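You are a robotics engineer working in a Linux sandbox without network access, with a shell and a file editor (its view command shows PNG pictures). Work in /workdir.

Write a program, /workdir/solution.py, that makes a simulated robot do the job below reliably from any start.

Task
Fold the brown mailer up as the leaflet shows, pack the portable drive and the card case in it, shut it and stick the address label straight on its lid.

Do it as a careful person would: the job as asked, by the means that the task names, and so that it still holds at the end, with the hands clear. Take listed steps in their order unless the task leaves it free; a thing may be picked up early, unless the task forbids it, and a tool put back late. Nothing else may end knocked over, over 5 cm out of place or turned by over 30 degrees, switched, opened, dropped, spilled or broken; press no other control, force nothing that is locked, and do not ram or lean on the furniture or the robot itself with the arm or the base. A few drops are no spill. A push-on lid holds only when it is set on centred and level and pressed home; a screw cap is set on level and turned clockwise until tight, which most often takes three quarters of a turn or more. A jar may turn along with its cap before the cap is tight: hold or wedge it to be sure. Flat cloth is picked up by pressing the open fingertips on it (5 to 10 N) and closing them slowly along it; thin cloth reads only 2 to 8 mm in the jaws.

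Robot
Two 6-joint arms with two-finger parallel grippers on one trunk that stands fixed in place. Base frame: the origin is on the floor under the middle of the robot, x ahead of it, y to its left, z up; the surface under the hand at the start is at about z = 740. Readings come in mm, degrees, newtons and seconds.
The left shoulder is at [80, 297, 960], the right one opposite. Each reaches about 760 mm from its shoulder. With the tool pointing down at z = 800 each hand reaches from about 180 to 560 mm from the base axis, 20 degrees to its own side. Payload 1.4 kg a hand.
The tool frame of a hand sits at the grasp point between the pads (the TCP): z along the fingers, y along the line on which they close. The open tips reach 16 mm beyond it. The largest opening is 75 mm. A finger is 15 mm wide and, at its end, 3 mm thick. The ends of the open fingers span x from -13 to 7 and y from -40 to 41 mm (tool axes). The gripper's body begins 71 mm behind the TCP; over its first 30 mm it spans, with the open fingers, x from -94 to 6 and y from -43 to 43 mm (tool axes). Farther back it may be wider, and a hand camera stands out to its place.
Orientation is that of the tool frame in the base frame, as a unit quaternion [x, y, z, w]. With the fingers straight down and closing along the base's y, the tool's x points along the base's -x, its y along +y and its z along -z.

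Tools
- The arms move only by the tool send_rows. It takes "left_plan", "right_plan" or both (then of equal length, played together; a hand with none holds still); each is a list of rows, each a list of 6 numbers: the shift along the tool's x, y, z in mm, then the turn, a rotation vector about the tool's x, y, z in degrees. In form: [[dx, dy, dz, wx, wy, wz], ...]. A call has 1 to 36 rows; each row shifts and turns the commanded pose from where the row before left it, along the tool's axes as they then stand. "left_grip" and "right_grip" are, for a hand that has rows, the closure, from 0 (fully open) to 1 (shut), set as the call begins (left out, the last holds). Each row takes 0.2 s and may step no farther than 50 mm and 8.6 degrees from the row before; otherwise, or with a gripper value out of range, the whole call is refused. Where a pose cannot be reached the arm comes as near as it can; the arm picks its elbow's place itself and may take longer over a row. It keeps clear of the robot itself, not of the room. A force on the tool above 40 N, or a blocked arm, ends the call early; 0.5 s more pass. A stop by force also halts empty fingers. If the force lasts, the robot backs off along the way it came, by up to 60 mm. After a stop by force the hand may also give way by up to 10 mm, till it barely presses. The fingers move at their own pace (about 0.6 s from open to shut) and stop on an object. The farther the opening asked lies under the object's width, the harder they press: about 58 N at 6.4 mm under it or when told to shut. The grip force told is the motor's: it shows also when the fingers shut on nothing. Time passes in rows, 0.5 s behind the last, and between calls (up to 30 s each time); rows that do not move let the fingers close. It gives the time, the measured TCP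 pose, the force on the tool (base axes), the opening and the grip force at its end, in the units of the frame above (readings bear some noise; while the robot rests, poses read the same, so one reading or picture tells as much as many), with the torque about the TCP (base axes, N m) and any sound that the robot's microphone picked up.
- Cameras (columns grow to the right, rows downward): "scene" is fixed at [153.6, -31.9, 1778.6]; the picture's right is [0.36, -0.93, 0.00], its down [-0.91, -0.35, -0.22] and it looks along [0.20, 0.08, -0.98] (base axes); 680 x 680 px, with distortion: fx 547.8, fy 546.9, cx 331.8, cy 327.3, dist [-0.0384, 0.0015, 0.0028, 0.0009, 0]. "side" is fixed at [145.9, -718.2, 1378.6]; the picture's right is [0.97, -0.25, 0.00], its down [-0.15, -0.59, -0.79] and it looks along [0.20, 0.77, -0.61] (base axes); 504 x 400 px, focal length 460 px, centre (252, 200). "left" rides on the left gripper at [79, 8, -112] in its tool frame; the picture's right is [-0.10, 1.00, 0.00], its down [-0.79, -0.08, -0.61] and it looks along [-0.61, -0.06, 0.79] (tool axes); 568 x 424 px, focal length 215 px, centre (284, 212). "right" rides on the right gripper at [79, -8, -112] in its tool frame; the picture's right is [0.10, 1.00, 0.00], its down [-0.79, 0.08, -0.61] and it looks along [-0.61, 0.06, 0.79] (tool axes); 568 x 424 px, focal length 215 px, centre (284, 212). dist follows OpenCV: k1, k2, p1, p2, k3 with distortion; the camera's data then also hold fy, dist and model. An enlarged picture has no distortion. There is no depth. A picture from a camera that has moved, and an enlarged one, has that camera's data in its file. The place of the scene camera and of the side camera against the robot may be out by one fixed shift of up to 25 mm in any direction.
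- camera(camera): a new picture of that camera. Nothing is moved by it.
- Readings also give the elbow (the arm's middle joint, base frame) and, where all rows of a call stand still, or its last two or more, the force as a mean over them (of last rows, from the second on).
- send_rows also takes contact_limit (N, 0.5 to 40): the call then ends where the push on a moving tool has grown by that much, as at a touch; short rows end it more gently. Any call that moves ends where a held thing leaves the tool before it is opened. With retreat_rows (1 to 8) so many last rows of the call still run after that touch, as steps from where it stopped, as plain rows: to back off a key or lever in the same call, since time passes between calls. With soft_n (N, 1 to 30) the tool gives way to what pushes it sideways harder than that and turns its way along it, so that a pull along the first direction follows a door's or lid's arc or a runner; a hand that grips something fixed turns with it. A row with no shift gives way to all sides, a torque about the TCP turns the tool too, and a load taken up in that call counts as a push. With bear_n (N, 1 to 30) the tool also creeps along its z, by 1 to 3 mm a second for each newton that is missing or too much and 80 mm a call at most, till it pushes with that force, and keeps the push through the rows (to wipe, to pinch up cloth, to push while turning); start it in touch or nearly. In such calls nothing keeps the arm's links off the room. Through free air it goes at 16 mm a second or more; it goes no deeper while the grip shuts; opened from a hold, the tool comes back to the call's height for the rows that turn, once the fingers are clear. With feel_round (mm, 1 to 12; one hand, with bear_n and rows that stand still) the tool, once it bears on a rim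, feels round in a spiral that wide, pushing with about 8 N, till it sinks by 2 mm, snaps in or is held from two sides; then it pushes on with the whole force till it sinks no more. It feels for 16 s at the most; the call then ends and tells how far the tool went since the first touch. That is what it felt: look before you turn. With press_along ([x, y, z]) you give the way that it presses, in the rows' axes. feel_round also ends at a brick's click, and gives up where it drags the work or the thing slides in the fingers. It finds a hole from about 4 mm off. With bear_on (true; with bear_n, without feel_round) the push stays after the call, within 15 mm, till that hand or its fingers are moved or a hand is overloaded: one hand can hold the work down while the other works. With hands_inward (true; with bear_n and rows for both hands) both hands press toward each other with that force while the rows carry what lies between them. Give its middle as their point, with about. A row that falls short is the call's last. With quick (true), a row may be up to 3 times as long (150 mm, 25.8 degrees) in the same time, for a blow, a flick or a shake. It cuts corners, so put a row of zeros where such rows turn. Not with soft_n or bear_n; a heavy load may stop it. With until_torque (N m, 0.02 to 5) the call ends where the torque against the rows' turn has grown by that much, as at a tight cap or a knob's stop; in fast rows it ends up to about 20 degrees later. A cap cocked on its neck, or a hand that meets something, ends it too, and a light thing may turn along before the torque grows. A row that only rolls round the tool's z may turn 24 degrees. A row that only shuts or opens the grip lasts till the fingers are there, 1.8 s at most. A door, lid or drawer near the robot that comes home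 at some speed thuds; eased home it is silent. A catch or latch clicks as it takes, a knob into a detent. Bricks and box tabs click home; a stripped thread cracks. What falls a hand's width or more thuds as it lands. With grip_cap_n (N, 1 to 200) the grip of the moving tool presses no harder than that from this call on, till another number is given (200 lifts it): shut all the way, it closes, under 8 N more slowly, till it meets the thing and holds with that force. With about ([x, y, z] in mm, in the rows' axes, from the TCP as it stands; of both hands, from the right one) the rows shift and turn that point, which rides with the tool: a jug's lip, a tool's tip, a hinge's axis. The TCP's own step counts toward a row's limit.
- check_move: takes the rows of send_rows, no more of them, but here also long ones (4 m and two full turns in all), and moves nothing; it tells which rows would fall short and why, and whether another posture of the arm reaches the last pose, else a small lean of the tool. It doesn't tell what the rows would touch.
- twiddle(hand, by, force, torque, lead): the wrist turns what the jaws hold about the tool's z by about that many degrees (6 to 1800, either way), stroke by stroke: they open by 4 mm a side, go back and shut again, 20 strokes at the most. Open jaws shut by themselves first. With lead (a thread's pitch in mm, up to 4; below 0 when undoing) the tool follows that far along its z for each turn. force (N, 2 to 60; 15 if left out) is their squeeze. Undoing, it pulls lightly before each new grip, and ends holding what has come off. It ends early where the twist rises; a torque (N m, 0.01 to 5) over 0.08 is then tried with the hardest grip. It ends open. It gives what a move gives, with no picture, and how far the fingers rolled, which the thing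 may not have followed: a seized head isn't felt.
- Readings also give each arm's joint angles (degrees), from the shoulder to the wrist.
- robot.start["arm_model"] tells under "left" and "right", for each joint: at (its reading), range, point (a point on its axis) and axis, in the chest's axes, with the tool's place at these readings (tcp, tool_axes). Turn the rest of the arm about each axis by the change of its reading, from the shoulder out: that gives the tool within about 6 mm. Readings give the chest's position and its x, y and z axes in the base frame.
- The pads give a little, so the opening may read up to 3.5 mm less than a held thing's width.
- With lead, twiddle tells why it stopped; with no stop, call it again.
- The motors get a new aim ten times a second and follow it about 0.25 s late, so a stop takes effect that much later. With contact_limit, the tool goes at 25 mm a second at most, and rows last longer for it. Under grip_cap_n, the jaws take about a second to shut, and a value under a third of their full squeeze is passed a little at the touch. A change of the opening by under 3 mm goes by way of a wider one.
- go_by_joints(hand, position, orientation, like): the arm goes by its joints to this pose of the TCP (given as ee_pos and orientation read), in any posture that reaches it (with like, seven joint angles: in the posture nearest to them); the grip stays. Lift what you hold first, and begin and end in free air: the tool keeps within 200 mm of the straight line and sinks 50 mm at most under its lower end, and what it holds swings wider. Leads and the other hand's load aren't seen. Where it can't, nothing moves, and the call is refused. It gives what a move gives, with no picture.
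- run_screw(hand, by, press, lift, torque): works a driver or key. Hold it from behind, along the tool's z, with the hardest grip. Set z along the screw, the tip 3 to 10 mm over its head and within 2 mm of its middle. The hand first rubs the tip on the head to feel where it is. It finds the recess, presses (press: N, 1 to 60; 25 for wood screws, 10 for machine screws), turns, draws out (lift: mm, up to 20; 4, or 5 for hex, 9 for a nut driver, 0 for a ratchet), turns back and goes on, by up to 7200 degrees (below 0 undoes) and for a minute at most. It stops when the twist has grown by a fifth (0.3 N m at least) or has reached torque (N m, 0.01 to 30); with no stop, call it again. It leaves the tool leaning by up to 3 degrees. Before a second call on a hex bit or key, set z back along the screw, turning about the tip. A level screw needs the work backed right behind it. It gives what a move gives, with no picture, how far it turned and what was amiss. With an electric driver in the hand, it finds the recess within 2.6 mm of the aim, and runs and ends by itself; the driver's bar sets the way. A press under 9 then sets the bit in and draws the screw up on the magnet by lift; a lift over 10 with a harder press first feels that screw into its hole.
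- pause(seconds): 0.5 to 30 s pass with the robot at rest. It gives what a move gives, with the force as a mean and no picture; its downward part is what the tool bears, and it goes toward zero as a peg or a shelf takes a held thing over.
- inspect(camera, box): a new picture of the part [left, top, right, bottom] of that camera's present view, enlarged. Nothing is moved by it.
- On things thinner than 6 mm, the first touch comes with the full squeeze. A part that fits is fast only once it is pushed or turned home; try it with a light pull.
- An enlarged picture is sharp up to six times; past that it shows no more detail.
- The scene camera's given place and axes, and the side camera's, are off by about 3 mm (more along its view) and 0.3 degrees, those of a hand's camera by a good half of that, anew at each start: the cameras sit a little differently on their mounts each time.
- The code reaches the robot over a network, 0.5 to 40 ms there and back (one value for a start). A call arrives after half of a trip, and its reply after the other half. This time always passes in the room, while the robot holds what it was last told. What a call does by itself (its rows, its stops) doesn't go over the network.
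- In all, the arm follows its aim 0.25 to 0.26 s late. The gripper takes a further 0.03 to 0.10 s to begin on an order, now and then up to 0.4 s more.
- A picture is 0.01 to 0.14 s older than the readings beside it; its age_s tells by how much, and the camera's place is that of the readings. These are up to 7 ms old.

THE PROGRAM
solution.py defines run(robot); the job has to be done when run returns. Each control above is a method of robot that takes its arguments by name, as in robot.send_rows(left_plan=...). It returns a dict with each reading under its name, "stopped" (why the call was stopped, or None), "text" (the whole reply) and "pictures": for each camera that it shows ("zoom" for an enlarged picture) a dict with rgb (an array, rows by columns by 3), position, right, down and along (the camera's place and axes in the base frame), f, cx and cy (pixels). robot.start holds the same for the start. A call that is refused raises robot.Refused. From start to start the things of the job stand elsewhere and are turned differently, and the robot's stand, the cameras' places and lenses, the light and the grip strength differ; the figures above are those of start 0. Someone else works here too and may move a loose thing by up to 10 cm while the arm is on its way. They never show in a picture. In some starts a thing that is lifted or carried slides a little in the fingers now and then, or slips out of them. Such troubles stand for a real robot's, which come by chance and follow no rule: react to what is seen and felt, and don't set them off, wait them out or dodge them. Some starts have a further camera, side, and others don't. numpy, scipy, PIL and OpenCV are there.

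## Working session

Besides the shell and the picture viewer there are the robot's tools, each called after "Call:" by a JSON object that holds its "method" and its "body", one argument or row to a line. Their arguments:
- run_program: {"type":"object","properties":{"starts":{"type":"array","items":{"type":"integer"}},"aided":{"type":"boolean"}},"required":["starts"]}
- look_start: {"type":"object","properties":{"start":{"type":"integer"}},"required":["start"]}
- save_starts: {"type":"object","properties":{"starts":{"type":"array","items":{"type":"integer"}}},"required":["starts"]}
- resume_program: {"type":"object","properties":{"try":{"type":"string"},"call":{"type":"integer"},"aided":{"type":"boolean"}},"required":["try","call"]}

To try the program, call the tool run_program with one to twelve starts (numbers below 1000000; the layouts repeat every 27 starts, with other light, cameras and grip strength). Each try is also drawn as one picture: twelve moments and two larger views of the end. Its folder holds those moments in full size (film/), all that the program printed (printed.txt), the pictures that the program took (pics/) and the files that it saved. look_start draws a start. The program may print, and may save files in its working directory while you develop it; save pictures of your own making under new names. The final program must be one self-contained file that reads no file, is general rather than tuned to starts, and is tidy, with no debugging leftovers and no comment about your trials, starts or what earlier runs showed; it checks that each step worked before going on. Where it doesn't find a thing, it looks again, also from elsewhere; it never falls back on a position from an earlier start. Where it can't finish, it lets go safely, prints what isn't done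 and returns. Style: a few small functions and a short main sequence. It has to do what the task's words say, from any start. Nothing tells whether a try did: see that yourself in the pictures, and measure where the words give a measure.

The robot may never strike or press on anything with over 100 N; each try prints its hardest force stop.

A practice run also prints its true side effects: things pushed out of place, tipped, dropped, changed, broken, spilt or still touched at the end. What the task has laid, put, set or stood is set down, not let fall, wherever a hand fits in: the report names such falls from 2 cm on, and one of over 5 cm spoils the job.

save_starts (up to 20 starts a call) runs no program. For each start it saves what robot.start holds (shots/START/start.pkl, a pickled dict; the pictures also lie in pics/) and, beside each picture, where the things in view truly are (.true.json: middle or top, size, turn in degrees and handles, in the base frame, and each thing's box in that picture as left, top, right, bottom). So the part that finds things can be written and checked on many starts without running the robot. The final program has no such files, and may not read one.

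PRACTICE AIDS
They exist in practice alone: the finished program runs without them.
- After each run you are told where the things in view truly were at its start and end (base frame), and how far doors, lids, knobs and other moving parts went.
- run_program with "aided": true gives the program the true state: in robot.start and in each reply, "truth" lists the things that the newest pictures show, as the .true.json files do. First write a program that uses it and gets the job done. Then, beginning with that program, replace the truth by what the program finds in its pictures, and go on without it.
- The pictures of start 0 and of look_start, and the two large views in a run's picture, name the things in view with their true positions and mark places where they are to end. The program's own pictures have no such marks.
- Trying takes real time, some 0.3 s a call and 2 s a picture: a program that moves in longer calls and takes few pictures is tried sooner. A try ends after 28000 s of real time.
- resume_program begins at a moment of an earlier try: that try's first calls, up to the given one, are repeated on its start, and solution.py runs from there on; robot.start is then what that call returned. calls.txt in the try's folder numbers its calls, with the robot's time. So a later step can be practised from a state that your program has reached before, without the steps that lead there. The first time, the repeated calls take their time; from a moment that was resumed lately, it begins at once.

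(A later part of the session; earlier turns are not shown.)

```bash
cd /workdir && cat dev/f_fold.py
```

```text
# ---------------------------------------------------------------- folding the walls

def fold(rig, name, least, action, *outcomes):
    """Repeats an action on a crease till it is seen to rest at this angle at least. The outcomes are the likely angles."""
    for _ in range(TRIES):
        if rig.angles[name] >= least:
            return
        attempt(rig, action)
        see(rig, *outcomes, {name: rig.angles[name]}, moved=8, crease=name)
    need(rig.angles[name] >= least - 6, f"a crease of the mailer, {name}, springs back", Beaten)


def scoop(rig, s, x, crease, edge, lean_x, push):
    """Bends a flat flap up: one pad slides along the table to its edge, pushes on it and takes it along.
    Tells whether the pad kept its hold."""
    length = edge - crease

    def pad(angle, out=0.0, up=0.0):
        place = (x, crease + length * cosd(angle) + out, length * sind(angle) + up)
        return rig.at(s, *place, 0, lean_x, 14) @ pose((0, -15 * s, 0))

    def holds(T):
        return np.linalg.norm(rig.short(s, T)[:2]) < 20

    rig.move({s: [pad(0, 6, 20)]})
    level = (rig.touch(s, pad(0, 6, 2)) - pad(0, 6))[2, 3]; say(rig, s, 'touched', pad(0, 0, level))
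    counter = {-s: [rig.bearing(-s, PRESS, (0, -push / 2))]}
    rig.move({s: [rig.pushing(s, pad(0, 0, level), (0, -push, -6))], **counter}, step=8); say(rig, s, 'at edge', pad(0, 0, level))
    for angle, step in ((0, 1.5), (2, 1.5), (4, 1.5), (7, 2), (12, 3), (20, 3.5), (30, 3.5), (40, 3.5), (50, 3.5)):
        T = pad(angle, 0, level)
        rig.move({s: [rig.pushing(s, T, (0, -push, 2 * (angle > 5) - angle / 12))]}, step=step); say(rig, s, str(angle), T)
        if not holds(T):
            break
    rig.move({s: [pad(max(angle, 20)), pad(40, 20), pad(40, 30, 20)], -s: [rig.bearing(-s, PRESS)]}, step=15)
    return angle > 30


def scoop_up(rig, s, *flap):
    x, _, edge, lean_x, _ = flap
    go(rig, s, (x, edge, 100, 0, lean_x, 14), grip=0.6)
    for _ in range(3):
        if scoop(rig, s, *flap):
            break
    go(rig, s, (x, edge, 100, 0, lean_x, 14))


def lift_wing(rig):
    """Bends the lid's left wing up, which is the handle for raising the front and the back wall."""
    bring(rig, "flat")
    hold_down(rig, -1, 180, 20, -40, -28, 20)
    scoop_up(rig, 1, 195, WING, 141, -25, 14)
    let_up(rig, -1)


def tipped_panels(tipped, back, wing):
    """The panels' poses while the blank is tipped up round the front wall's crease."""
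    poses = folded({"back": back, ("wing", 1): wing})
    return {name: about(vec(-DEPTH, 0, HALF), -Y * tipped) @ T for name, T in poses.items()}


def on_wing(rig, tipped, back, wing, swivel):
    """The pose that holds the left wing at these angles; the pads swivel on it, so that the arm can follow."""
    T = rig.mailer @ tipped_panels(tipped, back, wing)["wing", 1] @ beside_card(1, (197, 117, HALF), swivel)
    return within_reach(1, T, T[:3, 1], 3)


def beside_card(s, point, swivel):
    """A tool pose in a flat panel's frame: the pads parallel to the card, the fingers coming in from side s."""
    return pose(point, turn(Z * swivel * s) @ turn(-X * 90 * s) @ DOWN)


def wing_stage(back, most=38):
    """How the wing is held while the back wall stands at this angle."""
    backs = (0, 15, 30, 45, 60, 75, 90, 105, 120, 135, 150, 160)
    wing = np.interp(back, backs, (38, 34, 32, 28, 22, 12, 0, -10, -15, -22, -30, -30))
    return 0, back, min(wing, most), np.interp(back, backs, (22, 15, 8, -2, -15, -27, -37, -38, -38, -38, -40, -34))


def carry_wing(rig, stages):
    rig.move({1: [on_wing(rig, *stage) for stage in stages]}, step=20)


def swing_wing(rig, stages, forces):
    """Bends a wall's crease by the wing. The hand pushes harder where it lags, and gives way along the lid."""
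    extra = out = 0.0
    for stage, force in zip(stages, forces):
        along, _, across = tipped_panels(*stage[:3])["lid"][:3, :3].T
        T = on_wing(rig, *stage)
        rig.move({1: [rig.pushing(1, pose(rig.mailer[:3, :3] @ along * out) @ T, (force + extra) * across)]}, step=14); say(rig, 1, '%.0f %.0f push %.1f out %.1f' % (*stage[:2], force + extra, out), T)
        extra = np.clip(extra + 0.12 * rig.short(1, T) @ rig.mailer[:3, :3] @ across, -force, 2.5)
        out += 0.3 * (rig.felt(1) @ along - 1.5)


def pinch_wing(rig):
    """Comes at the wing's edge with open jaws and shuts them. Returns the back wall's angle."""
    back, wing = rig.angles["back"] + rig.angles["lid"] / 2, rig.angles["wing", 1]
    if back < 20:
        T = raised(on_wing(rig, *wing_stage(0)) @ pose((0, -7, 0)), 3)
        slope = max(wing - 20, 0)
        beside = pose(rig.mailer[:3, :3] @ vec(0, cosd(slope), sind(slope)) * 50) @ T
    else:
        along, T = (on_wing(rig, 0, back, angle, wing_stage(back)[3]) for angle in (wing, wing + 15))
        T = pose(along[:3, 3], T[:3, :3])
        beside = within_reach(1, pose(-45 * along[:3, 2]) @ T, T[:3, 1], 3)
    rig.move({1: [raised(beside, 60 * (back < 20)), beside]}, grip=0.6 if back < 20 else 0.45)
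    rig.move({1: [T]}, step=10); tr(rig, 1, 'at wing')
    rig.grip(1, 1, force=15); say(rig, 1, 'pinched')
    return back


def leave_wing(rig):
    rig.move({1: [rig.aimed(1) @ pose((0, -7, 0))]}, step=2, grip=0.6)
    rig.move({1: [rig.aimed(1) @ pose((0, 0, -60))]}, step=20)


def tip_front(rig):
    """Starts the front wall's crease: the wall is pinned, and the rest of the blank is tipped up by the wing."""
    fold(rig, ("wing", 1), 14, lift_wing, {("wing", 1): 30}, {("wing", 1): 15})
    bring(rig, "flat")
    hold_down(rig, -1, -83, 20, -90, -8, 15)
    pinch_wing(rig)
    swing_wing(rig, ((10, 0, 36, 20), (22, 0, 34, 14), (35, 0, 32, 7), (48, 0, 31, -1), (60, 0, 30, -9)), [1] * 5); tr(rig, -1, 'tipped')
    dwell(rig, 6)
    carry_wing(rig, ((45, 0, 32, 4), (28, 0, 35, 16)))
    let_up(rig, -1, 80)
    carry_wing(rig, ((14, 0, 36, 16), (0, 3, 38, 16)))
    leave_wing(rig)


def lift_back(rig):
    """Starts the back wall's crease, with the floor pinned."""
    if rig.angles["back"] < 20:
        fold(rig, ("wing", 1), 14, lift_wing, {("wing", 1): 30}, {("wing", 1): 15})
    hold_down(rig, -1, -20, 45, -90, -16, 20)
    backs = np.linspace(pinch_wing(rig), 98, 7)[[1, 2, 3, 4, 5, 6, 6]]
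    swing_wing(rig, [wing_stage(back) for back in backs], backs / 30); tr(rig, -1, 'up')
    dwell(rig, 10)
    carry_wing(rig, [wing_stage(back, 14) for back in (85, 65, 54)])
    leave_wing(rig)
    let_up(rig, -1)


def set_back(rig):
    """Takes the back wall over as far as it goes and holds it there."""
    bring(rig, "walls")
    hold_down(rig, -1, 0, 208, -90, 0, 21, grip=0)
    backs = np.linspace(pinch_wing(rig), 148, 8)[[1, 2, 3, 4, 5, 6, 7, 7]]
    swing_wing(rig, [wing_stage(back, 18) for back in backs], (backs - rig.angles["back"]) / 22); tr(rig, -1, 'over')
    dwell(rig, 30)
    carry_wing(rig, [wing_stage(back) for back in (135, 120, 105, 92)])
    leave_wing(rig)
    let_up(rig, -1)


def set_front(rig):
    """Pushes the front wall over as far as it goes and holds it there."""
    def finger(angle, force):
        lean = np.clip(angle - 100, -25, -12)
        face = max(lean + 98, angle)
        outward = vec(-sind(angle), 0, -cosd(angle))
        tip = vec(-DEPTH - 62 * cosd(angle), y, 62 * sind(angle) + HALF) + 13 * vec(cosd(face), 0, -sind(face))
        return rig.pushing(1, rig.at(1, *(tip + 3.5 * outward), -90, lean, 33), -force * outward - 2 * Z * (force > 4))

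    y, pin = (35, (28, 50, -110, 5, 33)) if rig.angles["back"] < 65 else (-20, (27, 86, -100, -12, 38))
    bring(rig, "walls")
    hold_down(rig, -1, *pin)
    go(rig, 1, (-110, 120, 130, -80, -15, 25), (-140, y, 90, -90, -20, 33), (-135, y, 13, -90, -25, 33), grip=1)
    way = ((25, 0), (45, 4), (60, 5), (75, 5), (90, 5), (110, 6), (130, 7), (148, 10))
    rig.move({1: [finger(*stage) for stage in way],
              -1: [rig.bearing(-1, PRESS, (-0.6 * force * sind(angle), 0)) for angle, force in way]}, step=8); tr(rig, -1, 'over')
    dwell(rig, 30)
    rig.move({1: [finger(*stage) for stage in ((130, 4), (110, 2), (85, 0))], -1: [rig.bearing(-1, PRESS)]}, step=12)
    go(rig, 1, (-90, y, 55, -90, -20, 33), (-90, y + 60, 130, -90, -15, 25))
    let_up(rig, -1)


def raise_walls(rig):
    fold(rig, "front", 17, tip_front, {"front": 27, ("wing", 1): 35, "back": 0})
    fold(rig, "back", 38, lift_back, {"back": 50, "lid": 2, ("wing", 1): 15})
    for least in (82, 78):
        fold(rig, "front", least, set_front, {"front": 86, ("front ear", 1): -5, ("front ear", -1): -5})
        fold(rig, "back", least - 2, set_back, {"back": 84, "lid": 2, ("wing", 1): 3})


def pin_floor(rig, s):
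    hold_down(rig, s, -5, 48, 0, -30, 5)


def turn_ear(rig, s, name, most=135):
    """Pushes an ear in beyond square and holds it there. The fingertip keeps low, or the wall would lean in and dig the ear
    into the side flap; in the end it sinks, which keeps the wall up."""
    way = 1 if name == "back ear" else -1

    def finger(angle, height=13):
        T = folded({**rig.angles, (name, s): angle})[name, s]
        late = np.clip((angle - 90) / 45, 0, 1)
        lean = vec(48, -42, 33) + late * vec(7, -5, -11) if way > 0 else vec(-90, -12, 46) + late * vec(0, 6, 0)
        tip = apply(T, (way * (DEPTH + height), s * (EAR + 46), -3)) * (1, s, 1)
        return rig.pushing(s, rig.at(s, *tip, *lean), T[:3, 2] * (1, s, 1) * 1.5 * (angle > 10))

    bring(rig, "walls" if s > 0 else "right side")
    pin_floor(rig, -s)
    outward = pose(rig.mailer[:3, 1] * 45 * s)
    start = min(rig.angles[name, s] - 22, 50)
    T = finger(start, 15)
    rig.move({s: [raised(outward @ T, 105), raised(outward @ T, 25), T]}, grip=1)
    stages = np.linspace(start, most, 8)[1:]
    rig.move({s: [finger(angle, np.interp(angle, (0, 55, 70, most), (15, 21, 21, 13))) for angle in stages]}, step=8); tr(rig, -s, 'over')
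    dwell(rig, 25)
    rig.move({s: [finger(110), finger(85), finger(60), raised(outward @ finger(60), 100)]}, step=15)
    let_up(rig, -s)


def turn_ears(rig, sides=(1, -1)):
    for s, wall in product(sides, ("back", "front")):
        ear = wall + " ear"
        fold(rig, (ear, s), 77, lambda rig: turn_ear(rig, s, ear), {(ear, s): 82, wall: rig.angles[wall]})


SWEEP = ((208, 22, -15, 50), (200, 45, -18, 50), (184, 72, -25, 45), (153, 98, -35, 38), (116, 111, -44, 30))
ROLL = ((88, 58, 28, 7), (90, 50, 20, 6), (92, 41, 10, 4), (95, 32, 0, 2))


def curl_side(rig, s):
    bring(rig, "walls" if s > 0 else "right side")
    pin_floor(rig, -s)
    scoop_up(rig, s, 0, 165, 228.3, -20, 13)
    let_up(rig, -s)


def sweep_side(rig, s):
    """The shut fingers slide under the curled end of a side flap and swing it upright."""
    go(rig, s, (10, 245, 70, 0, -15, 50), (10, 245, 25, 0, -15, 50), grip=1, grip_cap_n=200)
    level = apply(rig.touch(s, rig.at(s, 10, 245, 4, 0, -15, 50)), TIP)[2] - TABLE
    go(rig, s, (10, 245, level + 3, 0, -15, 50), (10, 213, level + 3, 0, -15, 50), step=8)
    for i, (y, z, back, out) in enumerate(SWEEP):
        go(rig, s, (10 + 5 * i, y, z, 0, back, out), step=12)


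def roll_side(rig, s):
    """One finger rolls the flap over and down into the box while the other backs the outer wall.
    It presses near the creases, so that both of them bend."""
    def jaws(y, z, lean, force):
        return rig.pushing(s, rig.at(s, 30, y, z, 0, -46, lean), -force * Z)

    rig.move({s: [jaws(104, 96, 30, 0), jaws(84, 79, 30, 1), jaws(87, 68, 30, 4)]}, step=7, grip=1 - 54 / 75)
    rig.grip(s, 1 - 28 / 75); tr(rig, s, 'narrowed')
    let_up(rig, -s)
    go(rig, -s, READY)
    for stage in ROLL:
        rig.move({s: [jaws(*stage)]}, step=4); say(rig, s, str(stage))
        need(rig.load(s) < 20, "an inner wall jams on the ears")


def latch_side(rig, s):
    """The bar between the jaws presses the double wall down; the jaws, loose and gently shut by turns,
    guide its tabs into the floor."""
    clicks = rig.clicks
    rig.rests[s] = rig.at(s, 30, 95, 20, 0, -48, -3), BAR
    rig.grip(s, 1 - 13 / 75)
    for again in range(5):
        rig.move({s: [raised(rig.rests[s][0], 5)]}, step=4)
        if again:
            rig.grip(s, 1, force=7)
        for force in range(12, 45, 5):
            rig.move({s: [rig.bearing(s, force)]}, step=4)
            if rig.load(s) > 25 or rig.clicks > clicks:
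                break
        dwell(rig, 3); tr(rig, -s, 'held %d' % force)
        rig.grip(s, 1 - 13 / 75)
        dwell(rig, 6)
        if rig.clicks > clicks:
            break
    rig.move({s: [rig.bearing(s, 0)]}, step=10)
    rig.grip(s, 0.6)
    let_up(rig, s)
    need(rig.clicks > clicks, "an inner wall's tabs do not click home")


def close_side(rig, s):
    turn_ears(rig, [s])
    fold(rig, ("inner", s), 10, lambda rig: curl_side(rig, s), {("inner", s): 18})
    pin_floor(rig, -s)
    sweep_side(rig, s); tr(rig, s, 'swept')
    roll_side(rig, s)
    latch_side(rig, s)


def close_sides(rig):
    for s in (-1, 1):
        closed = {("outer", s): 90, ("top", s): 81, ("inner", s): 99, ("front ear", s): 90, ("back ear", s): 90}
        sprung = {("outer", s): 42, ("top", s): 30, ("inner", s): 30}
        fold(rig, ("outer", s), 82, lambda rig: close_side(rig, s), closed, sprung)
```

```bash
cd /workdir && cat dev/g_lid.py dev/h_main.py; cat build.py; cat mk.sh; ls dev
```

```text
# ---------------------------------------------------------------- packing

def inside_box(rig, thing):
    """Looks into the box. Tells whether the thing lies there."""
    slot = rig.mailer @ pose((*SLOTS[thing], 0))
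    for lean in (-15, -28):
        go(rig, 1, (-25, SLOTS[thing][1], 105, 0, lean, 0), grip=0)
        view = rig.view(1)
        view.hide([apply(rig.mailer @ folded(rig.angles)["front"], PANELS["front"][3])], 2)
        share, place = find_block(view, thing, (*slot[:2, 3], heading_of(slot)), (30, 50, 24), 2.5); say(rig, thing, 'in box', share, place)
        if share > FOUND:
            return True
    see(rig)
    locate_loose(rig, thing)
    return np.all(np.abs(apply(inv(rig.mailer), (*rig.places[thing][:2], 0))[:2]) < (DEPTH - 15, WIDTH - 20))


def put_in(rig, thing):
    goal = rig.mailer @ pose((*SLOTS[thing], 0))

    def way_in(end):
        shifts = ((-44, 230 - SLOTS[thing][1], 35), (-35, 175 - SLOTS[thing][1], 85), (-15, 0, 85), (-8, 0, 55), (0, 0, 22))
        return [pose(rig.mailer[:3, :3] @ shift) @ end for shift in shifts]

    go(rig, 1, (-40, 230, 130, 0, -28, 0))
    if not way_for([rig.places[thing]], PACKING_LEANS):
        set_aside(rig, thing)
    carry(rig, thing, (*goal[:2, 3], heading_of(goal)), PACKING_LEANS, way_in)


def pack(rig):
    bring(rig, "packing")
    for thing in SLOTS:
        for _ in range(TRIES):
            attempt(rig, put_in, thing)
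            if inside_box(rig, thing):
                break
        else:
            raise Stuck(f"the {thing} cannot be put in")
    rig.packed = True
    see(rig)


# ---------------------------------------------------------------- the lid

LID_END = 244.6
BY_BOX = (-50, 125, 130, -45, -22, 15)


def lid_slope(rig):
    return 180 - rig.angles["back"] - rig.angles["lid"]


def pin_load(rig, s):
    """Holds the box down by what is packed in it."""
    go(rig, s, BY_BOX)
    hold_down(rig, s, *PINS[s], height=20, force=16)


def leave_load(rig, s):
    let_up(rig, s)
    go(rig, s, BY_BOX)


def bend_flap(rig):
    """Pinches the tuck flap by its corner and turns it over while the lid leans back."""
    def held(slope, flap, out=0.0):
        T = folded({**rig.angles, "lid": 180 - rig.angles["back"] - slope, "flap": flap})["flap"]
        return rig.mailer @ T @ beside_card(1, (LID_END + 38, 62, HALF), -48) @ pose((0, 0, -out))

    bring(rig, "lid")
    pin_load(rig, -1)
    slope, flap = lid_slope(rig), rig.angles["flap"]
    rig.move({1: [rig.at(1, 40, 190, 235, -90, 0, 35), held(slope, flap, 50)]}, grip=0.5)
    rig.move({1: [held(slope, flap)]}, step=12)
    rig.grip(1, 1, force=45); say(rig, 1, 'pinched')
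    rig.move({1: [held(*stage) for stage in ((102, max(25, flap)), (112, 55), (120, 85), (124, 116))]}, step=10); tr(rig, -1, 'bent')
    rig.move({1: [held(*stage) for stage in ((110, 85), (97, 64), (84, 56), (90, 56))]}, step=15)
    rig.grip(1, 0.6)
    rig.move({1: [held(90, 56, 70), rig.at(1, 20, 230, 230, -80, 0, 30)]}, step=20)
    go(rig, 1, READY)
    leave_load(rig, -1)


def crimp_wing(rig, s):
    """One finger pushes a wing round its crease, with a wide swing since the lid gives way;
    then the jaws squeeze the fold till it has set beyond square."""
    def jaws(ahead, beyond, opening=52.0, force=0.0):
        lid = rig.mailer @ folded(rig.angles)["lid"]
        tip = vec(182, (WING + beyond) * s, HALF + ahead - opening / 2)
        push = force * unit(vec(0, -ahead * s, max(beyond, 0) + 1e-3))
        T = within_reach(s, lid @ beside_card(s, tip, -28) @ pose(-TIP), Z, 12)
        return rig.pushing(s, T, (inv(rig.mailer) @ lid)[:3, :3] @ push * (1, s, 1))

    bring(rig, "lid")
    pin_load(rig, -s)
    rig.move({s: [jaws(-18, 78), jaws(-20, 40)]}, grip=1 - 52 / 75, grip_cap_n=200)
    swing = ((22, 38, 1.5), (43, 30, 2.5), (48, 15, 3.5), (43, -4, 4))
    rig.move({s: [jaws(ahead, beyond, force=force) for ahead, beyond, force in swing]}, step=8)
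    rig.move({s: [jaws(35, -17, 40, 4)]}, step=3, grip=1 - 40 / 75)
    for opening in (29, 18, 8):
        rig.move({s: [jaws(opening - 4, -24, opening)]}, step=3, grip=1 - opening / 75)
    dwell(rig, 20); tr(rig, s, 'squeezed')
    rig.move({s: [jaws(35, -15, 42), jaws(35, 15, 42), jaws(35, 15, 42) @ pose((0, 0, -60))]}, step=8, grip=1 - 42 / 75)
    go(rig, s, READY)
    leave_load(rig, -s)


def fold_lid(rig):
    fold(rig, "flap", 48, bend_flap, {"flap": 57, "lid": 0, "back": rig.angles["back"]})
    for s in HAND:
        fold(rig, ("wing", s), 88, lambda rig: crimp_wing(rig, s), {("wing", s): 97, "lid": 0, "back": rig.angles["back"]})


def back_stop(rig, s):
    """Plants the fingertips on the table behind the box."""
    go(rig, s, (85, 160, 70, 0, 0, 35), (88, 28, 25, 0, 4, 39), (75, 28, 20, 0, 7, 39), grip=1, step=25)
    rig.rests[s] = rig.touch(s, rig.at(s, 73, 28, 3, 0, 7, 39)), TIP
    rig.move({s: [rig.bearing(s, 15)]}, step=12)
    confirm(rig, -s)


def on_lid(rig, slope, flap, below):
    """The left hand's aim at which one fingertip holds the tuck flap at this angle, so far below its crease,
    and the other one lies on the lid."""
    poses = folded({**rig.angles, "lid": 180 - rig.angles["back"] - slope, "flap": flap})
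    tilt = min(slope - np.degrees(np.arcsin((below * sind(flap) + HALF) / 46)), 10)
    tip = apply(poses["flap"], (LID_END + below, -22, 0)) + 4.5 * Z
    T = about(tip, Y * tilt) @ hand(tip[0] + 23, tip[1], tip[2], -90, 0, 38 + 0.25 * slope)
    spring = (flap - rig.angles["flap"]) / 6 * np.clip((below - 16) / 14, 0, 1)
    return rig.pushing(1, rig.mailer @ T, spring * poses["flap"][:3, 2] + 1.5 * poses["lid"][:3, 2])


def dab(rig, places, force):
    """Presses straight down on the shut lid with the left hand's fingertips, at one place after another."""
    def finger(x, y):
        return rig.at(1, x, y, HEIGHT + 3, 0, -20, 28)

    rig.move({1: [raised(finger(*places[0]), 60), raised(finger(*places[0]), 25)]}, grip=1, grip_cap_n=200)
    level = (rig.touch(1, finger(*places[0]), start=15) - finger(*places[0]))[2, 3]
    for i, place in enumerate(places):
        T = raised(finger(*place), level)
        way = [raised(rig.rests[1][0], 7), raised(T, 7)] if i else []
        rig.rests[1] = T, TIP
        rig.move({1: way + [rig.bearing(1, force)]}, step=6, wait=2)


def tuck_lid(rig):
    """Brings the lid down while a fingertip curls its flap in behind the front wall."""
    bring(rig, "lid")
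    back_stop(rig, -1)
    rest = rig.angles["flap"]
    T = on_lid(rig, lid_slope(rig), rest, 30)
    go(rig, 1, (30, 200, 225, -90, 0, 50), grip=1 - 46 / 75)
    rig.move({1: [raised(T, 25), T]}, step=15)
    way = ((75, rest + 4, 30), (58, rest + 8, 30), (47, rest + 13, 30), (41, 88, 30), (36, 104, 30), (29, 106, 30),
           (22, 106, 30), (14, 100, 28), (8, 88, 16), (3, 86, 6), (-3, 86, -4))
    for stage in (stage for stage in way if stage[0] < lid_slope(rig)):
        rig.move({1: [on_lid(rig, *stage)]}, step=6); say(rig, 1, str(stage))
        need(rig.load(1) < 20 or stage[0] < 5, "the lid jams on the box")
    dwell(rig, 20); tr(rig, -1, 'shut')
    rig.move({1: [raised(rig.aimed(1), 60)]}, step=5)
    go(rig, 1, READY)
    let_up(rig, -1, 20)
    go(rig, -1, (88, 28, 25, 0, 4, 39), (85, 160, 70, 0, 0, 35))


def shut(rig):
    closed = {"lid": 88, "back": 90, "flap": 90, ("wing", 1): 92, ("wing", -1): 92}
    fold(rig, "lid", 78, tuck_lid, closed, {"lid": 45, "back": 88, "flap": 60})
    dab(rig, [(-40, 0)], 9)
    dwell(rig, 10)
    let_up(rig, 1, 60)
    see(rig, closed)
    need(lid_slope(rig) < 6, "the lid does not stay down")


# ---------------------------------------------------------------- the label

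LABEL_SPOT = pose((0, -20, HEIGHT + 3.5))


def push(rig, goal):
    """Pushes the shut box along by its front wall."""
    go(rig, 1, (-90, 0, 110, 0, -12, 0), (-88, 0, 46, 0, -22, 0), grip=0)
    rig.move({1: [rig.at(1, -74, 0, 46, 0, -24, 0), goal @ hand(-70, 0, 46, 0, -30, 0)]}, step=8); say(rig, 1, 'pushed')
    rig.move({1: [goal @ hand(-95, 0, 48, 0, -30, 0), goal @ hand(-90, 0, 120, 0, -15, 0)]}, step=15)
    rig.mean[FAULTS["mailer"]] = *goal[:2, 3], heading_of(goal)


def on_label(L, way, ahead=0.0, up=0.0):
    """The right hand, nearly level, on the near edge of a label that lies at L; or so far from there."""
    pitch, swivel = way
    return L @ pose((ahead - 29, 0, up), turn(Y * pitch) @ turn(Z * swivel) @ np.stack([Y, Z, X], 1)) @ pose(-TIP)


def label_pose(rig):
    return raised(on_table(*rig.places["label"]), THINGS["label"][0][3])


def label_shows(rig, place, spans, lift=0.0, cameras=(-1, "scene")):
    """The best sighting of the label near a place, and how clear it is."""
    return max((find_block(rig.view(camera, vec(*place[:2], TABLE + 70), 150), "label", place, spans, lift)
                for camera in cameras), key=lambda found: found[0])


def take_label(rig):
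    """Pinches the edge that stands out from the feeder and peels the label off. Returns the way it is held."""
    PEEL = ((-10, 6), (-25, 30), (-35, 75))
    L = label_pose(rig)
    way = roomiest(-1, [(pitch, swivel) for pitch in (28, 35, 42) for swivel in (20, 10, 0, 30, -10, -20)],
                   lambda way: [on_label(L, way, *step) for step in ((-40, 3), (0, 0), *PEEL)]
                   + [on_label(rig.mailer @ LABEL_SPOT, way, *step) for step in ((14, 55), (1, 5), (-46, 25))])
    rig.move({-1: [within_reach(-1, L @ hand(-70, 0, 80, 0, -15, 0))]}, grip=0)
    share, place = label_shows(rig, rig.places["label"], (110, 110, 24), cameras=[-1]); say(rig, 'label', -1, share, place)
    need(share > FOUND, "the label is not where it was seen")
    rig.places["label"] = place
    L = label_pose(rig)
    rig.move({-1: [on_label(L, way, -40, 60)]}, grip=0.6)
    rig.reach(-1, on_label(L, way, -40, 3))
    rig.reach(-1, on_label(L, way), step=8); tr(rig, -1, 'round label')
    rig.grip(-1, 1, force=20)
    rig.move({-1: [on_label(L, way, *step) for step in PEEL]}, step=5); tr(rig, -1, 'peeled')
    return way


def lay_label(rig, way):
    """Lets the label's far edge down on the lid and rolls the rest after it. The other hand pins it
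    while the jaws slide off, and then presses it on strip by strip."""
    L = rig.mailer @ LABEL_SPOT
    rig.move({-1: [on_label(L, way, 0, 100)]}, step=20, carrying=True)
    rig.reach(-1, on_label(L, way, 14, 55), step=20, carrying=True); tr(rig, 1, 'hover')
    offset = rig.aimed(-1) @ inv(on_label(L, way, 14, 55))
    rig.move({-1: [offset @ on_label(L, way, *step) for step in ((13, 42), (9, 32), (5, 21), (2, 11), (1, 5))]}, step=4); say(rig, -1, 'laid')
    dab(rig, [(25, -20)], 9); tr(rig, 1, 'pinned')
    rig.move({-1: [offset @ on_label(L, way, 3, 7)]}, step=4, grip=1 - 6 / 75, wait=3)
    rig.move({-1: [offset @ on_label(L, way, *step) for step in ((-7, 8), (-16, 9), (-26, 11), (-46, 25))]}, step=3); tr(rig, 1, 'out')
    rig.move({-1: [on_label(L, way, -50, 70), rig.at(-1, *READY)]})
    let_up(rig, 1, 20)
    dab(rig, [(x, -20) for x in (28, 39, 17, 6, -6, -17, -28, -39)], 9)
    let_up(rig, 1, 60)


def stick_label(rig):
    bring(rig, "label", push, 25)
    lay_label(rig, take_label(rig))
    see(rig)
    spot = rig.mailer @ LABEL_SPOT
    share, place = label_shows(rig, (*spot[:2, 3], heading_of(spot)), (30, 30, 24), -9); say(rig, 'label', 'on lid', share, place - (*spot[:2, 3], heading_of(spot)))
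    need(share > FOUND and abs(place[2] - heading_of(spot)) < 8, "the label does not lie straight on the lid")


# ---------------------------------------------------------------- the job

JOB = (("finding the things", survey), ("making room", clear_bench), ("raising the front and back walls", raise_walls),
       ("turning the ears in", turn_ears), ("closing the side walls", close_sides), ("packing", pack),
       ("folding the lid's flap and wings", fold_lid), ("shutting the lid", shut), ("sticking the label on", stick_label))


def run(robot):
    rig = Rig(robot)
    for i, (_, step) in enumerate(JOB):
        try:
            step(rig)
        except (Stuck, Beaten) as reason:
            withdraw(rig)
            print(f"Stopped, as {reason}. Not done:", ", ".join(what for what, _ in JOB[i:]))
            return
"""build.py [until=N] [trace=0] [from=RUN:START/CK] [exp=name]: development build; build.py final: the program alone"""
import sys,glob,pickle,re
core=''.join(open(f).read() for f in sorted(glob.glob('/workdir/dev/[a-h]_*.py')))
if sys.argv[1:]==['final']: open('/workdir/solution.py','w').write(re.sub(r'; (tr|ck|say|peek)\(.*','',core))
else:
    o=dict(a.split('=') for a in sys.argv[1:]); res={}
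    for item in filter(None,o.get('from','').split(',')):
        r,c=item.split('/'); r,st=(r.split(':')+[''])[:2]
        d=glob.glob('/workdir/runs/%03d_start%s'%(int(r),st or '*'))[0]; res[st]=f'{d}/ck_{c}.pkl'; k=pickle.load(open(res[st],'rb')); print('resume',d.split('/')[-1],'call',k['n'],'job',k['job'])
    open('/workdir/solution.py','w').write(core+f'\nRESUMES={res!r}\nUNTIL={o.get("until",99)}\nMAXFAIL={o.get("fails",3)}\nTRACE={o.get("trace",1)}\n'+open('/workdir/dev/z_dev.py').read()+(open(f'/workdir/dev/{o["exp"]}.py').read() if 'exp' in o else ''))
#!/bin/bash
cd /workdir; python3 dev/mock.py $(seq 0 13) > /tmp/m1.txt 2>&1 & cd /workdir; python3 dev/mock.py $(seq 14 26) > /tmp/m2.txt 2>&1; wait; cat /tmp/m1.txt /tmp/m2.txt | sed 's/ s, [0-9]* calls, [0-9]* pics//; s/stick_label\/take_label: feederr [3-7];\?//' | grep -v '^ *$' | cut -c1-${1:-420}
a_geom.py
b_see.py
blockeval.py
blockset.py
c_arm.py
calfit.py
calset.py
d_rig.py
design.py
dry.py
e1.py
e2.py
e3.py
e3b.py
e4.py
e5.py
e6.py
e_bench.py
evalsee.py
f_fold.py
g_lid.py
h_main.py
l1.py
l2.py
l3.py
lab.py
lib0.py
mock.py
p1.py
p2.py
reach.py
refit.py
stages.py
util.py
x1.py
x2.py
x3.py
x4.py
x5.py
x6.py
x7.py
x8.py
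x9.py
y1.py
y2.py
y3.py
y4.py
y5.py
y6.py
z1.py
z2.py
z_dev.py
```

```bash
cd /workdir && cat dev/mock.py; cat dev/z_dev.py; cat lg.sh; cat dev/blockeval.py
```

```text
"""mock.py starts...: kinematic dry run of solution.py: catches python errors, joint limits and near misses"""
import sys,pickle,numpy as np,os,copy
from scipy.spatial import cKDTree
src=open('/workdir/solution.py').read(); G={}; os.makedirs('/tmp/mock',exist_ok=True); os.chdir('/tmp/mock'); exec(compile(src,'solution.py','exec'),G); globals().update({k:v for k,v in G.items() if not k.startswith('__') and k!='print'})
exec(open('/workdir/dev/util.py').read())
d=open('/workdir/dev/design.py').read(); exec(d[d.index('from scipy.spatial import ConvexHull'):d.index('def clearance')]); NH={}
VERB=os.environ.get('V','')
def cloud(s,T,w):
    P=apply(T,hand_cloud(s,int(round(w/15))*15)[::4]); NH[s]=len(P)
    return np.vstack([P,link_cloud(s,T)[::3]])
def boxdist(P,T,lo,hi): Q=apply(inv(T),P); return np.linalg.norm(np.maximum(np.maximum(Q-hi,lo-Q),0),axis=1).min()
class Mock:
    class Refused(Exception): pass
    def __init__(m,START):
        m.start=pickle.load(open(f'/workdir/shots/{START}/start.pkl','rb')); m.B,seen=shot_truth(START); m.start['truth']=list(seen.values())
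        m.places={k:vec(*seen[n]['centre'][:2],seen[n]['yaw']+o) for k,n,o in (('drive','portable drive',0),('card case','card case',0),('label','address label',90))}
        m.places['leaflet']=vec(*find_leaflet(View(m.start['pictures']['scene']))[1]); m.places['mailer']=vec(*m.B[:2,3],heading_of(m.B))
        m.r=dict(m.start); m.r['text']=''; m.r.pop('pictures',None); m.t=0; m.near={}
        m.T={s:pose(m.r[h+'_ee_pos'],Rotation.from_quat(m.r[h+'_orientation']).as_matrix()) for s,h in HAND.items()}; m.n=0
    def out(m):
        for s,h in HAND.items(): m.r[h+'_ee_pos']=m.T[s][:3,3].tolist(); m.r[h+'_orientation']=Rotation.from_matrix(m.T[s][:3,:3]).as_quat().tolist()
        return dict(m.r)
    def send_rows(m,**k):
        n=max(len(v) for a,v in k.items() if a.endswith('plan')); assert n<=36; m.t+=n*.2+.5; m.n+=1; worst={}
        names=[f.name for f in traceback.extract_stack() if f.filename=='solution.py']
        for i in range(n):
            for s,h in HAND.items():
                if h+'_grip' in k: m.r[h+'_grip_width']=75*(1-k[h+'_grip'])
                if k.get('grip_cap_n')==30 and h=='left': m.r[h+'_grip_width']=THINGS[m.thing][0][1]
                if h+'_plan' in k:
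                    r=np.array(k[h+'_plan'][i]); m.check(r,names)
                    m.T[s]=m.T[s]@pose(r[:3],turn(r[3:]))
            if i%2 and i<n-1: continue
            C={s:cloud(s,m.T[s],m.r[HAND[s]+'_grip_width']) for s in HAND}
            d={'hands':cKDTree(C[1]).query(C[-1],distance_upper_bound=30)[0].min()}
            for s in HAND:
                if HAND[s]+'_plan' not in k: continue
                c=HAND[s][0]; P=C[s][:NH[s]]; d['slab'+c]=np.linalg.norm(np.maximum(np.c_[P[:,0]-150,abs(P[:,1])-400,P[:,2]-897],0),axis=1).min(); d['room'+c]=joint_room(s,[m.T[s]])[0]*4+4
                if 'E' in VERB and i==n-1: d['elbow'+c]=joints_for(s,m.T[s][None])[0][2]-58
                far=np.linalg.norm(P-m.T[s][:3,3],axis=1)>60; d['table'+c]=P[far,2].min()-740
                if 'take_label' not in names or i==0: d['feeder'+c]=boxdist(C[s],on_table(*m.places['label']),vec(-45+24*('take_label' in names),-60,0),vec(97,60,77))
                d['leaflet'+c]=boxdist(C[s],on_table(*m.places['leaflet'])@pose(R=turn(Y*14)),vec(0,-209,0),vec(5,209,315))
                if not {'carry','calibrate'}&set(names) and 'label' in m.rig.places:
                    for t in SLOTS:
                        if t in m.rig.places and np.linalg.norm(m.rig.places[t][:2]-m.rig.mailer[:2,3])>80 and t not in m.packed: z=vec(*THINGS[t][0][:2],0)/2; d[t+c]=boxdist(C[s],on_table(*m.rig.places[t]),-z,z+(0,0,18))+4
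                if 'P' in VERB and not {'carry_wing','drag','push','leave_wing','roll_side','latch_side','sweep_side'}&set(names):
                    Q=apply(inv(m.rig.mailer),np.vstack([P[np.linalg.norm(P-m.T[s][:3,3],axis=1)>35],C[s][NH[s]:]])); kk,v=min(((a,v.min()) for a,v in panel_dist(Q,m.rig.angles).items()),key=lambda kv:kv[1]); d[nm(kk)+c]=v+4
            for a,v in d.items(): worst[a]=min(worst.get(a,1e9),v)
        where='/'.join([n for n in names if n not in ('call','play','move','go','run','attempt','fold','<lambda>','reach','grip')][-2:])
        for a,v in worst.items():
            if v<(12 if VERB else 7): m.near[where,a]=min(m.near.get((where,a),99),v)
        return m.out()
    def check(m,r,names):
        if np.linalg.norm(r[:3])>50 or np.linalg.norm(r[3:])>8.6: m.near['/'.join(names[-5:-2]),'ROW']=np.linalg.norm(r[3:])
    def camera(m,camera): m.n+=1; return {'pictures':{camera:m.start['pictures'].get(camera,m.start['pictures']['scene'])},'text':''}
    def inspect(m,camera,box): m.n+=1; return {'pictures':{'zoom':m.start['pictures']['scene']},'text':''}
    def pause(m,seconds): m.t+=seconds; return dict(m.out(),text='click')
def fake_look(rig,cameras,*guesses,**k):
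    m.rig=rig; m.n+=len(cameras); m.pics+=len(cameras); rig.angles.update((guesses or [{}])[0]); rig.views=[]; return True
def fake_block(view,thing,place,spans,lift=0):
    m.thing=thing; m.pics+=1
    if lift==2.5: m.packed.add(thing)
    return 1.,(m.places[thing] if spans[0]>200 else vec(*place))
def init(rig,robot,_i=G['Rig'].__init__): _i(rig,robot); m.rig=rig
def wrapdrag(f):
    def drag(rig,goal):
        a=rig.mean[44:47].copy(); b=vec(*goal[:2,3],heading_of(goal)); m.drags.append(b.round().astype(int).tolist()); poses=folded(rig.angles); P=on_panels(poses,*RIM[:2])
        for t in np.linspace(0.1,1,10):
            H=halfway(rig.mailer,goal); h=vec(*H[:2,3],heading_of(H)); Q=apply(on_table(*(a+(h-a)*2*t if t<.5 else h+(b-h)*(2*t-1))),P)
            for nme,v in (('feeder',boxdist(Q,on_table(*m.places['label']),vec(-21,-60,0),vec(97,60,77))),('leaflet',boxdist(Q,on_table(*m.places['leaflet'])@pose(R=turn(Y*14)),vec(0,-209,0),vec(5,209,315))),*[(t_,boxdist(Q,on_table(*rig.places[t_]),-vec(*THINGS[t_][0][:2],0)/2,vec(*THINGS[t_][0][:2],36)/2)) for t_ in SLOTS if t_ not in m.packed]):
                if v<7: kk='blank%d@%.1f'%(len(m.drags),t),nme; m.near[kk]=min(m.near.get(kk,99),v)
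        return f(rig,goal)
    return drag
G['Rig'].__init__=init; G['Rig'].touch=lambda rig,s,T,*a,**k:(rig.move({s:[T]}),T)[1]; G['Rig'].look=fake_look; G['Rig'].view=lambda *a,**k:type('V',(),{'hide':lambda *a:0})(); G['MOCK']=True
G['find_block']=fake_block; G['find_blank']=lambda *a:(1,m.places['mailer']); G['find_leaflet']=lambda *a:(1,m.places['leaflet'])
G['bring'].__defaults__=(wrapdrag(G['drag']),)+G['bring'].__defaults__[1:]
for START in map(int,sys.argv[1:]):
    m=Mock(START); m.pics=0; m.packed=set(); m.drags=[]; G['JOBI']=0; G['print']=lambda *a:print('  !!',*a) if not a[0].startswith('done') else None
    parks=[]; _say=G['say']; G['say']=lambda rig,s,tag='',*more: parks.append('%s %d,%d c%d'%(s[0],*more[1][:2],more[0])) if tag=='goal' else None
    G['run'](m); print('start %d: %.0f s, %d calls, %d pics'%(START,m.t,m.n,m.pics),parks,m.drags)
    by={}
    for (w,a),v in m.near.items(): by.setdefault(w,[]).append('%s %.0f'%(a,v))
    if by: print('   ','; '.join('%s: %s'%(w,', '.join(v)) for w,v in by.items()))


# ================================================================ development harness
import sys, pickle, os, glob, time, traceback, builtins
np.set_printoptions(precision=1, suppress=True, linewidth=200)
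LOGF=open('log.txt','w',buffering=1); T0=time.time()
def log(*a): builtins.print(*a,file=LOGF)
def print(*a): log('>>',*a); builtins.print(*a)
SHORT={'front wall':'front','back wall':'back','lid':'lid','tuck flap':'flap'}
for _s,_n in ((1,'left '),(-1,'right ')):
    SHORT.update({_n+'front ear':('front ear',_s),_n+'back ear':('back ear',_s),_n+'lid wing':('wing',_s),_n+'outer wall':('outer',_s),_n+'wall top':('top',_s),_n+'inner wall':('inner',_s)})
def nm(k): return k if isinstance(k,str) else ''.join(w[0] for w in k[0].split())+('L' if k[1]>0 else 'R')
def caller():
    return '/'.join([f.name for f in traceback.extract_stack() if f.name in globals() and f.name not in ('run','attempt','fold','go','caller','log','say','tr','peek','report','dev_look','dev_see','see','confirm','dev_attempt','_attempt')][-2:])
class Counter:
    def __init__(s,robot,n=0): s.r=robot; s.n=n; s.start=robot.start; s.Refused=robot.Refused; s.truth={}; s.fresh={}
    def __getattr__(s,name):
        f=getattr(s.r,name)
        def call(**kw):
            r=f(**kw); s.n+=1
            for l in r.get('text','').split('\n'):
                if name not in ('camera','inspect') and not l.startswith(('time_s','left_','right_','chest','left joints allow','right joints allow','truth','stops so far')) and 'mean' not in l and l.strip(): log('  TXT',s.n,caller(),l[:200])
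            if 'left_wrist_force' in r and max(np.linalg.norm(r[h+'_wrist_force']) for h in ('left','right'))>35: log('  F',s.n,caller(),*[np.round(r[h+'_wrist_force']).astype(int) for h in ('left','right')])
            if r.get('pictures'):
                for t in r.get('truth',[]): s.truth[t['name']]=t; s.fresh[t['name']]=t
            return r
        return call
def true_angles(d): return {SHORT[k[13:]]:t['now'] for k,t in d.items() if k[13:] in SHORT and 'now' in t}
def report(rig,tag='',share=None):
    R=rig.robot; ta=true_angles(R.fresh); m=R.fresh.get('brown mailer'); R.fresh={}; last=R.__dict__.setdefault('last',{})
    wrong=lambda k: share is not None and k in ta and abs(ta[k]-rig.angles[k])>3.5
    keys=[k for k in ta if wrong(k) or abs(ta[k]-last.get(k,0))>2.5]; last.update({k:ta[k] for k in keys})
    log(R.n,tag,'' if share is None else 'q%.2f'%share,'' if not m else 'box %.0f %.0f %.0f err %.0f %.0f %.0f%s'%(*rig.mean[44:47],*(rig.mean[44:46]-m['centre'][:2]),wrap(rig.mean[46]-m['yaw']-90,180),' TILT%s'%m['tilt'] if m['tilt']>0 else ''),' '.join(('%s=%.0f(seen %.0f)'%(nm(k),ta[k],rig.angles[k]) if wrong(k) else '%s=%.0f'%(nm(k),ta[k])) for k in keys),'' if ta or share is None else ' '.join('%s~%.0f'%(nm(k),a) for k,a in rig.angles.items() if abs(a)>3))
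def overlay(rig,v):
    im=v.rgb[...,::-1].astype(np.float32); im=np.clip(im*110/im.mean(),0,255).astype(np.uint8)
    poses=folded(rig.angles); T=inv(v.T)@rig.mailer
    for n,p in PANELS.items():
        P=apply(T@poses[n],p[3])
        if P[:,2].min()>10: cv2.polylines(im,[(np.clip(v.pixels(P),-5000,5000)*16).astype(np.int32)],True,(0,255,0),1,cv2.LINE_AA,4)
    cs,_=cv2.findContours((v.clear<.5).astype(np.uint8),cv2.RETR_LIST,cv2.CHAIN_APPROX_SIMPLE); cv2.drawContours(im,cs,-1,(0,0,255),1)
    return im
def state(rig):
    d={k:v for k,v in rig.__dict__.items() if k not in ('robot','views')}; d['n']=rig.robot.n; d['truth']=rig.robot.truth; d['job']=globals().get('JOBI',0)
    d['scene']={k:(v.shape if k=='rgb' else v) for k,v in rig.scene.__dict__.items() if k not in ('log','warmth','light','clear')}; d['reply']={k:v for k,v in rig.reply.items() if k!='pictures'}
    return d
_view=Rig.view
def dev_view(rig,*a,**k):
    v=_view(rig,*a,**k); v.n=rig.robot.n
    if not globals().get('MOCK'):
        im=v.rgb[...,::-1].astype(np.float32); cv2.imwrite('r%04d_%s.jpg'%(v.n,v.camera),np.clip(im*110/im.mean(),0,255).astype(np.uint8))
    return v
Rig.view=dev_view
_look=Rig.look
def dev_look(rig,cameras,*a,**kw):
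    before=pickle.dumps(state(rig)); ok=_look(rig,cameras,*a,**kw); ta=true_angles(rig.robot.fresh); m=rig.robot.fresh.get('brown mailer'); report(rig,'look '+caller(),rig.share)
    for v in rig.views: cv2.imwrite('o%04d_%s.jpg'%(v.n,v.camera),overlay(rig,v))
    if ta: pickle.dump(dict(before=before,a=a,kw=kw,ta=ta,m=m,caller=caller(),views=[{k:(cv2.imencode('.png',x)[1] if k=='rgb' else np.packbits(x>.5) if k=='clear' else x) for k,x in v.__dict__.items() if k not in ('log','warmth','light')} for v in rig.views]),open('look%04d.pkl'%rig.robot.n,'wb'))
    return ok
Rig.look=dev_look
_see=see
def see(rig,*a,**k):
    _see(rig,*a,**k); ck(rig)
def peek(rig,tag='',cams=('scene',)):
    if globals().get('MOCK'): return
    for c in cams: rig.view(c,apply(rig.mailer,(20,0,40)),300)
    report(rig,tag)
def say(rig,s,tag='',*more):
    if isinstance(s,str):
        t=[t for k,t in rig.robot.truth.items() if s in k and k.count(' ')<2]
        return log(rig.robot.n,s,tag,'%.2f'%more[0],np.array(more[1]),'true',t and (t[0]['centre'],t[0]['yaw']))
    if globals().get('MOCK'): return
    v=hand_values(inv(rig.mailer)@rig.where(s))*[1,s,1,s,1,s]; a=hand_values(inv(rig.mailer)@rig.aimed(s))*[1,s,1,s,1,s]; I=lambda x:' '.join('%.0f'%y for y in x)
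    if more: return log(rig.robot.n,' ',tag,'short','%.1f %.1f %.1f'%tuple(rig.short(s,more[0])@rig.mailer[:3,:3]*[1,s,1]),'F',I(rig.felt(s)),'other',I(rig.felt(-s)))
    log(rig.robot.n,tag,HAND[s][0],'at',I(v),'lag',I((a-v)[:3]),'F',I(rig.felt(s)),'w',rig.opening(s))
def tr(rig,s,tag):
    if globals().get('MOCK') or not TRACE: return
    peek(rig,'  %s F%s w%s'%(tag,[int(rig.load(k)) for k in HAND],[rig.opening(k) for k in HAND]),[s])
def ck(rig,name=None):
    if not globals().get('MOCK'): pickle.dump(state(rig),open('ck_%s.pkl'%(name or rig.robot.n),'wb'))
def load_rig(robot):
    RESUME=None
    if robot.start.get('time_s',1)>0 and not globals().get('MOCK'):
        m=re.search(r'start(\d+)',os.getcwd()); RESUME=RESUMES[m[1]] if len(RESUMES)>1 else list(RESUMES.values())[0]
    if not RESUME:
        rig=Rig(Counter(robot)); rig.robot.truth={t['name']:t for t in robot.start.get('truth',[])}; return rig
    global JOBI
    d=pickle.load(open(RESUME,'rb')); JOBI=d.pop('job'); rig=Rig.__new__(Rig); rig.robot=Counter(robot,d.pop('n')); rig.robot.truth=d.pop('truth'); rig.__dict__.update(d); rig.rests={k:(T,TIP if (p==TIP).all() else BAR) for k,(T,p) in rig.rests.items()}
    rig.scene=View.__new__(View); rig.scene.__dict__.update(d['scene']); rig.scene.rgb=np.zeros(rig.scene.rgb,np.uint8); return rig
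JOBI=0; FAILS=[0]
_withdraw=withdraw
def withdraw(rig):
    FAILS[0]+=1
    if FAILS[0]>MAXFAIL and not globals().get('MOCK'): raise Beaten('dev: too many failures')
    _withdraw(rig)
def run(robot):
    global JOBI
    rig=load_rig(robot)
    for JOBI in range(JOBI,min(len(JOB),UNTIL)):
        what,step=JOB[JOBI]; log('==',JOBI,what,rig.robot.n,'t=%.0f real %.0f cpu %.0f'%(rig.reply['time_s'],time.time()-T0,time.process_time())); ck(rig,'job%d'%JOBI)
        try: step(rig)
        except (Stuck,Beaten) as reason: peek(rig,'end'); print('Not done:',what,reason,'call',rig.robot.n,'real %.0f'%(time.time()-T0)); return
    JOBI+=1; ck(rig,'job%d'%JOBI); print('done: calls %d t=%.0f real %.0f cpu %.0f'%(rig.robot.n,rig.reply['time_s'],time.time()-T0,time.process_time()))
#!/bin/bash
# lg.sh RUN START [from] [to]
grep -v -E "survey/calibrate|  [0-9]+ short|touched short|at edge| push [0-9]|towed [0-9r]" runs/$1_start$2/log.txt | awk -v a=${3:-0} -v b=${4:-99999} '{n=$1+0; if($1=="TXT"||$1=="F")n=$2+0; if(n>0)c=n; if(c>=a&&c<=b)print}' | cut -c1-170
__name__='x'; exec(open('/workdir/dev/refit.py').read())
cv2.setNumThreads(1)
D=pickle.load(open('/workdir/blocks.pkl','rb'))
def vw(d):
    v=View(loadpic(d['file'])); v.T=d['T']
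    if d['cam']!='scene':
        M=pose((79,8,-112),Rotation.from_matrix(np.array([[-.1,1,0],[-.79,-.08,-.61],[-.61,-.06,.79]]).T).as_matrix()); v.hide([apply(v.T@inv(M),p) for p in hand_parts(1,75)[:6]],5)
    return v
```

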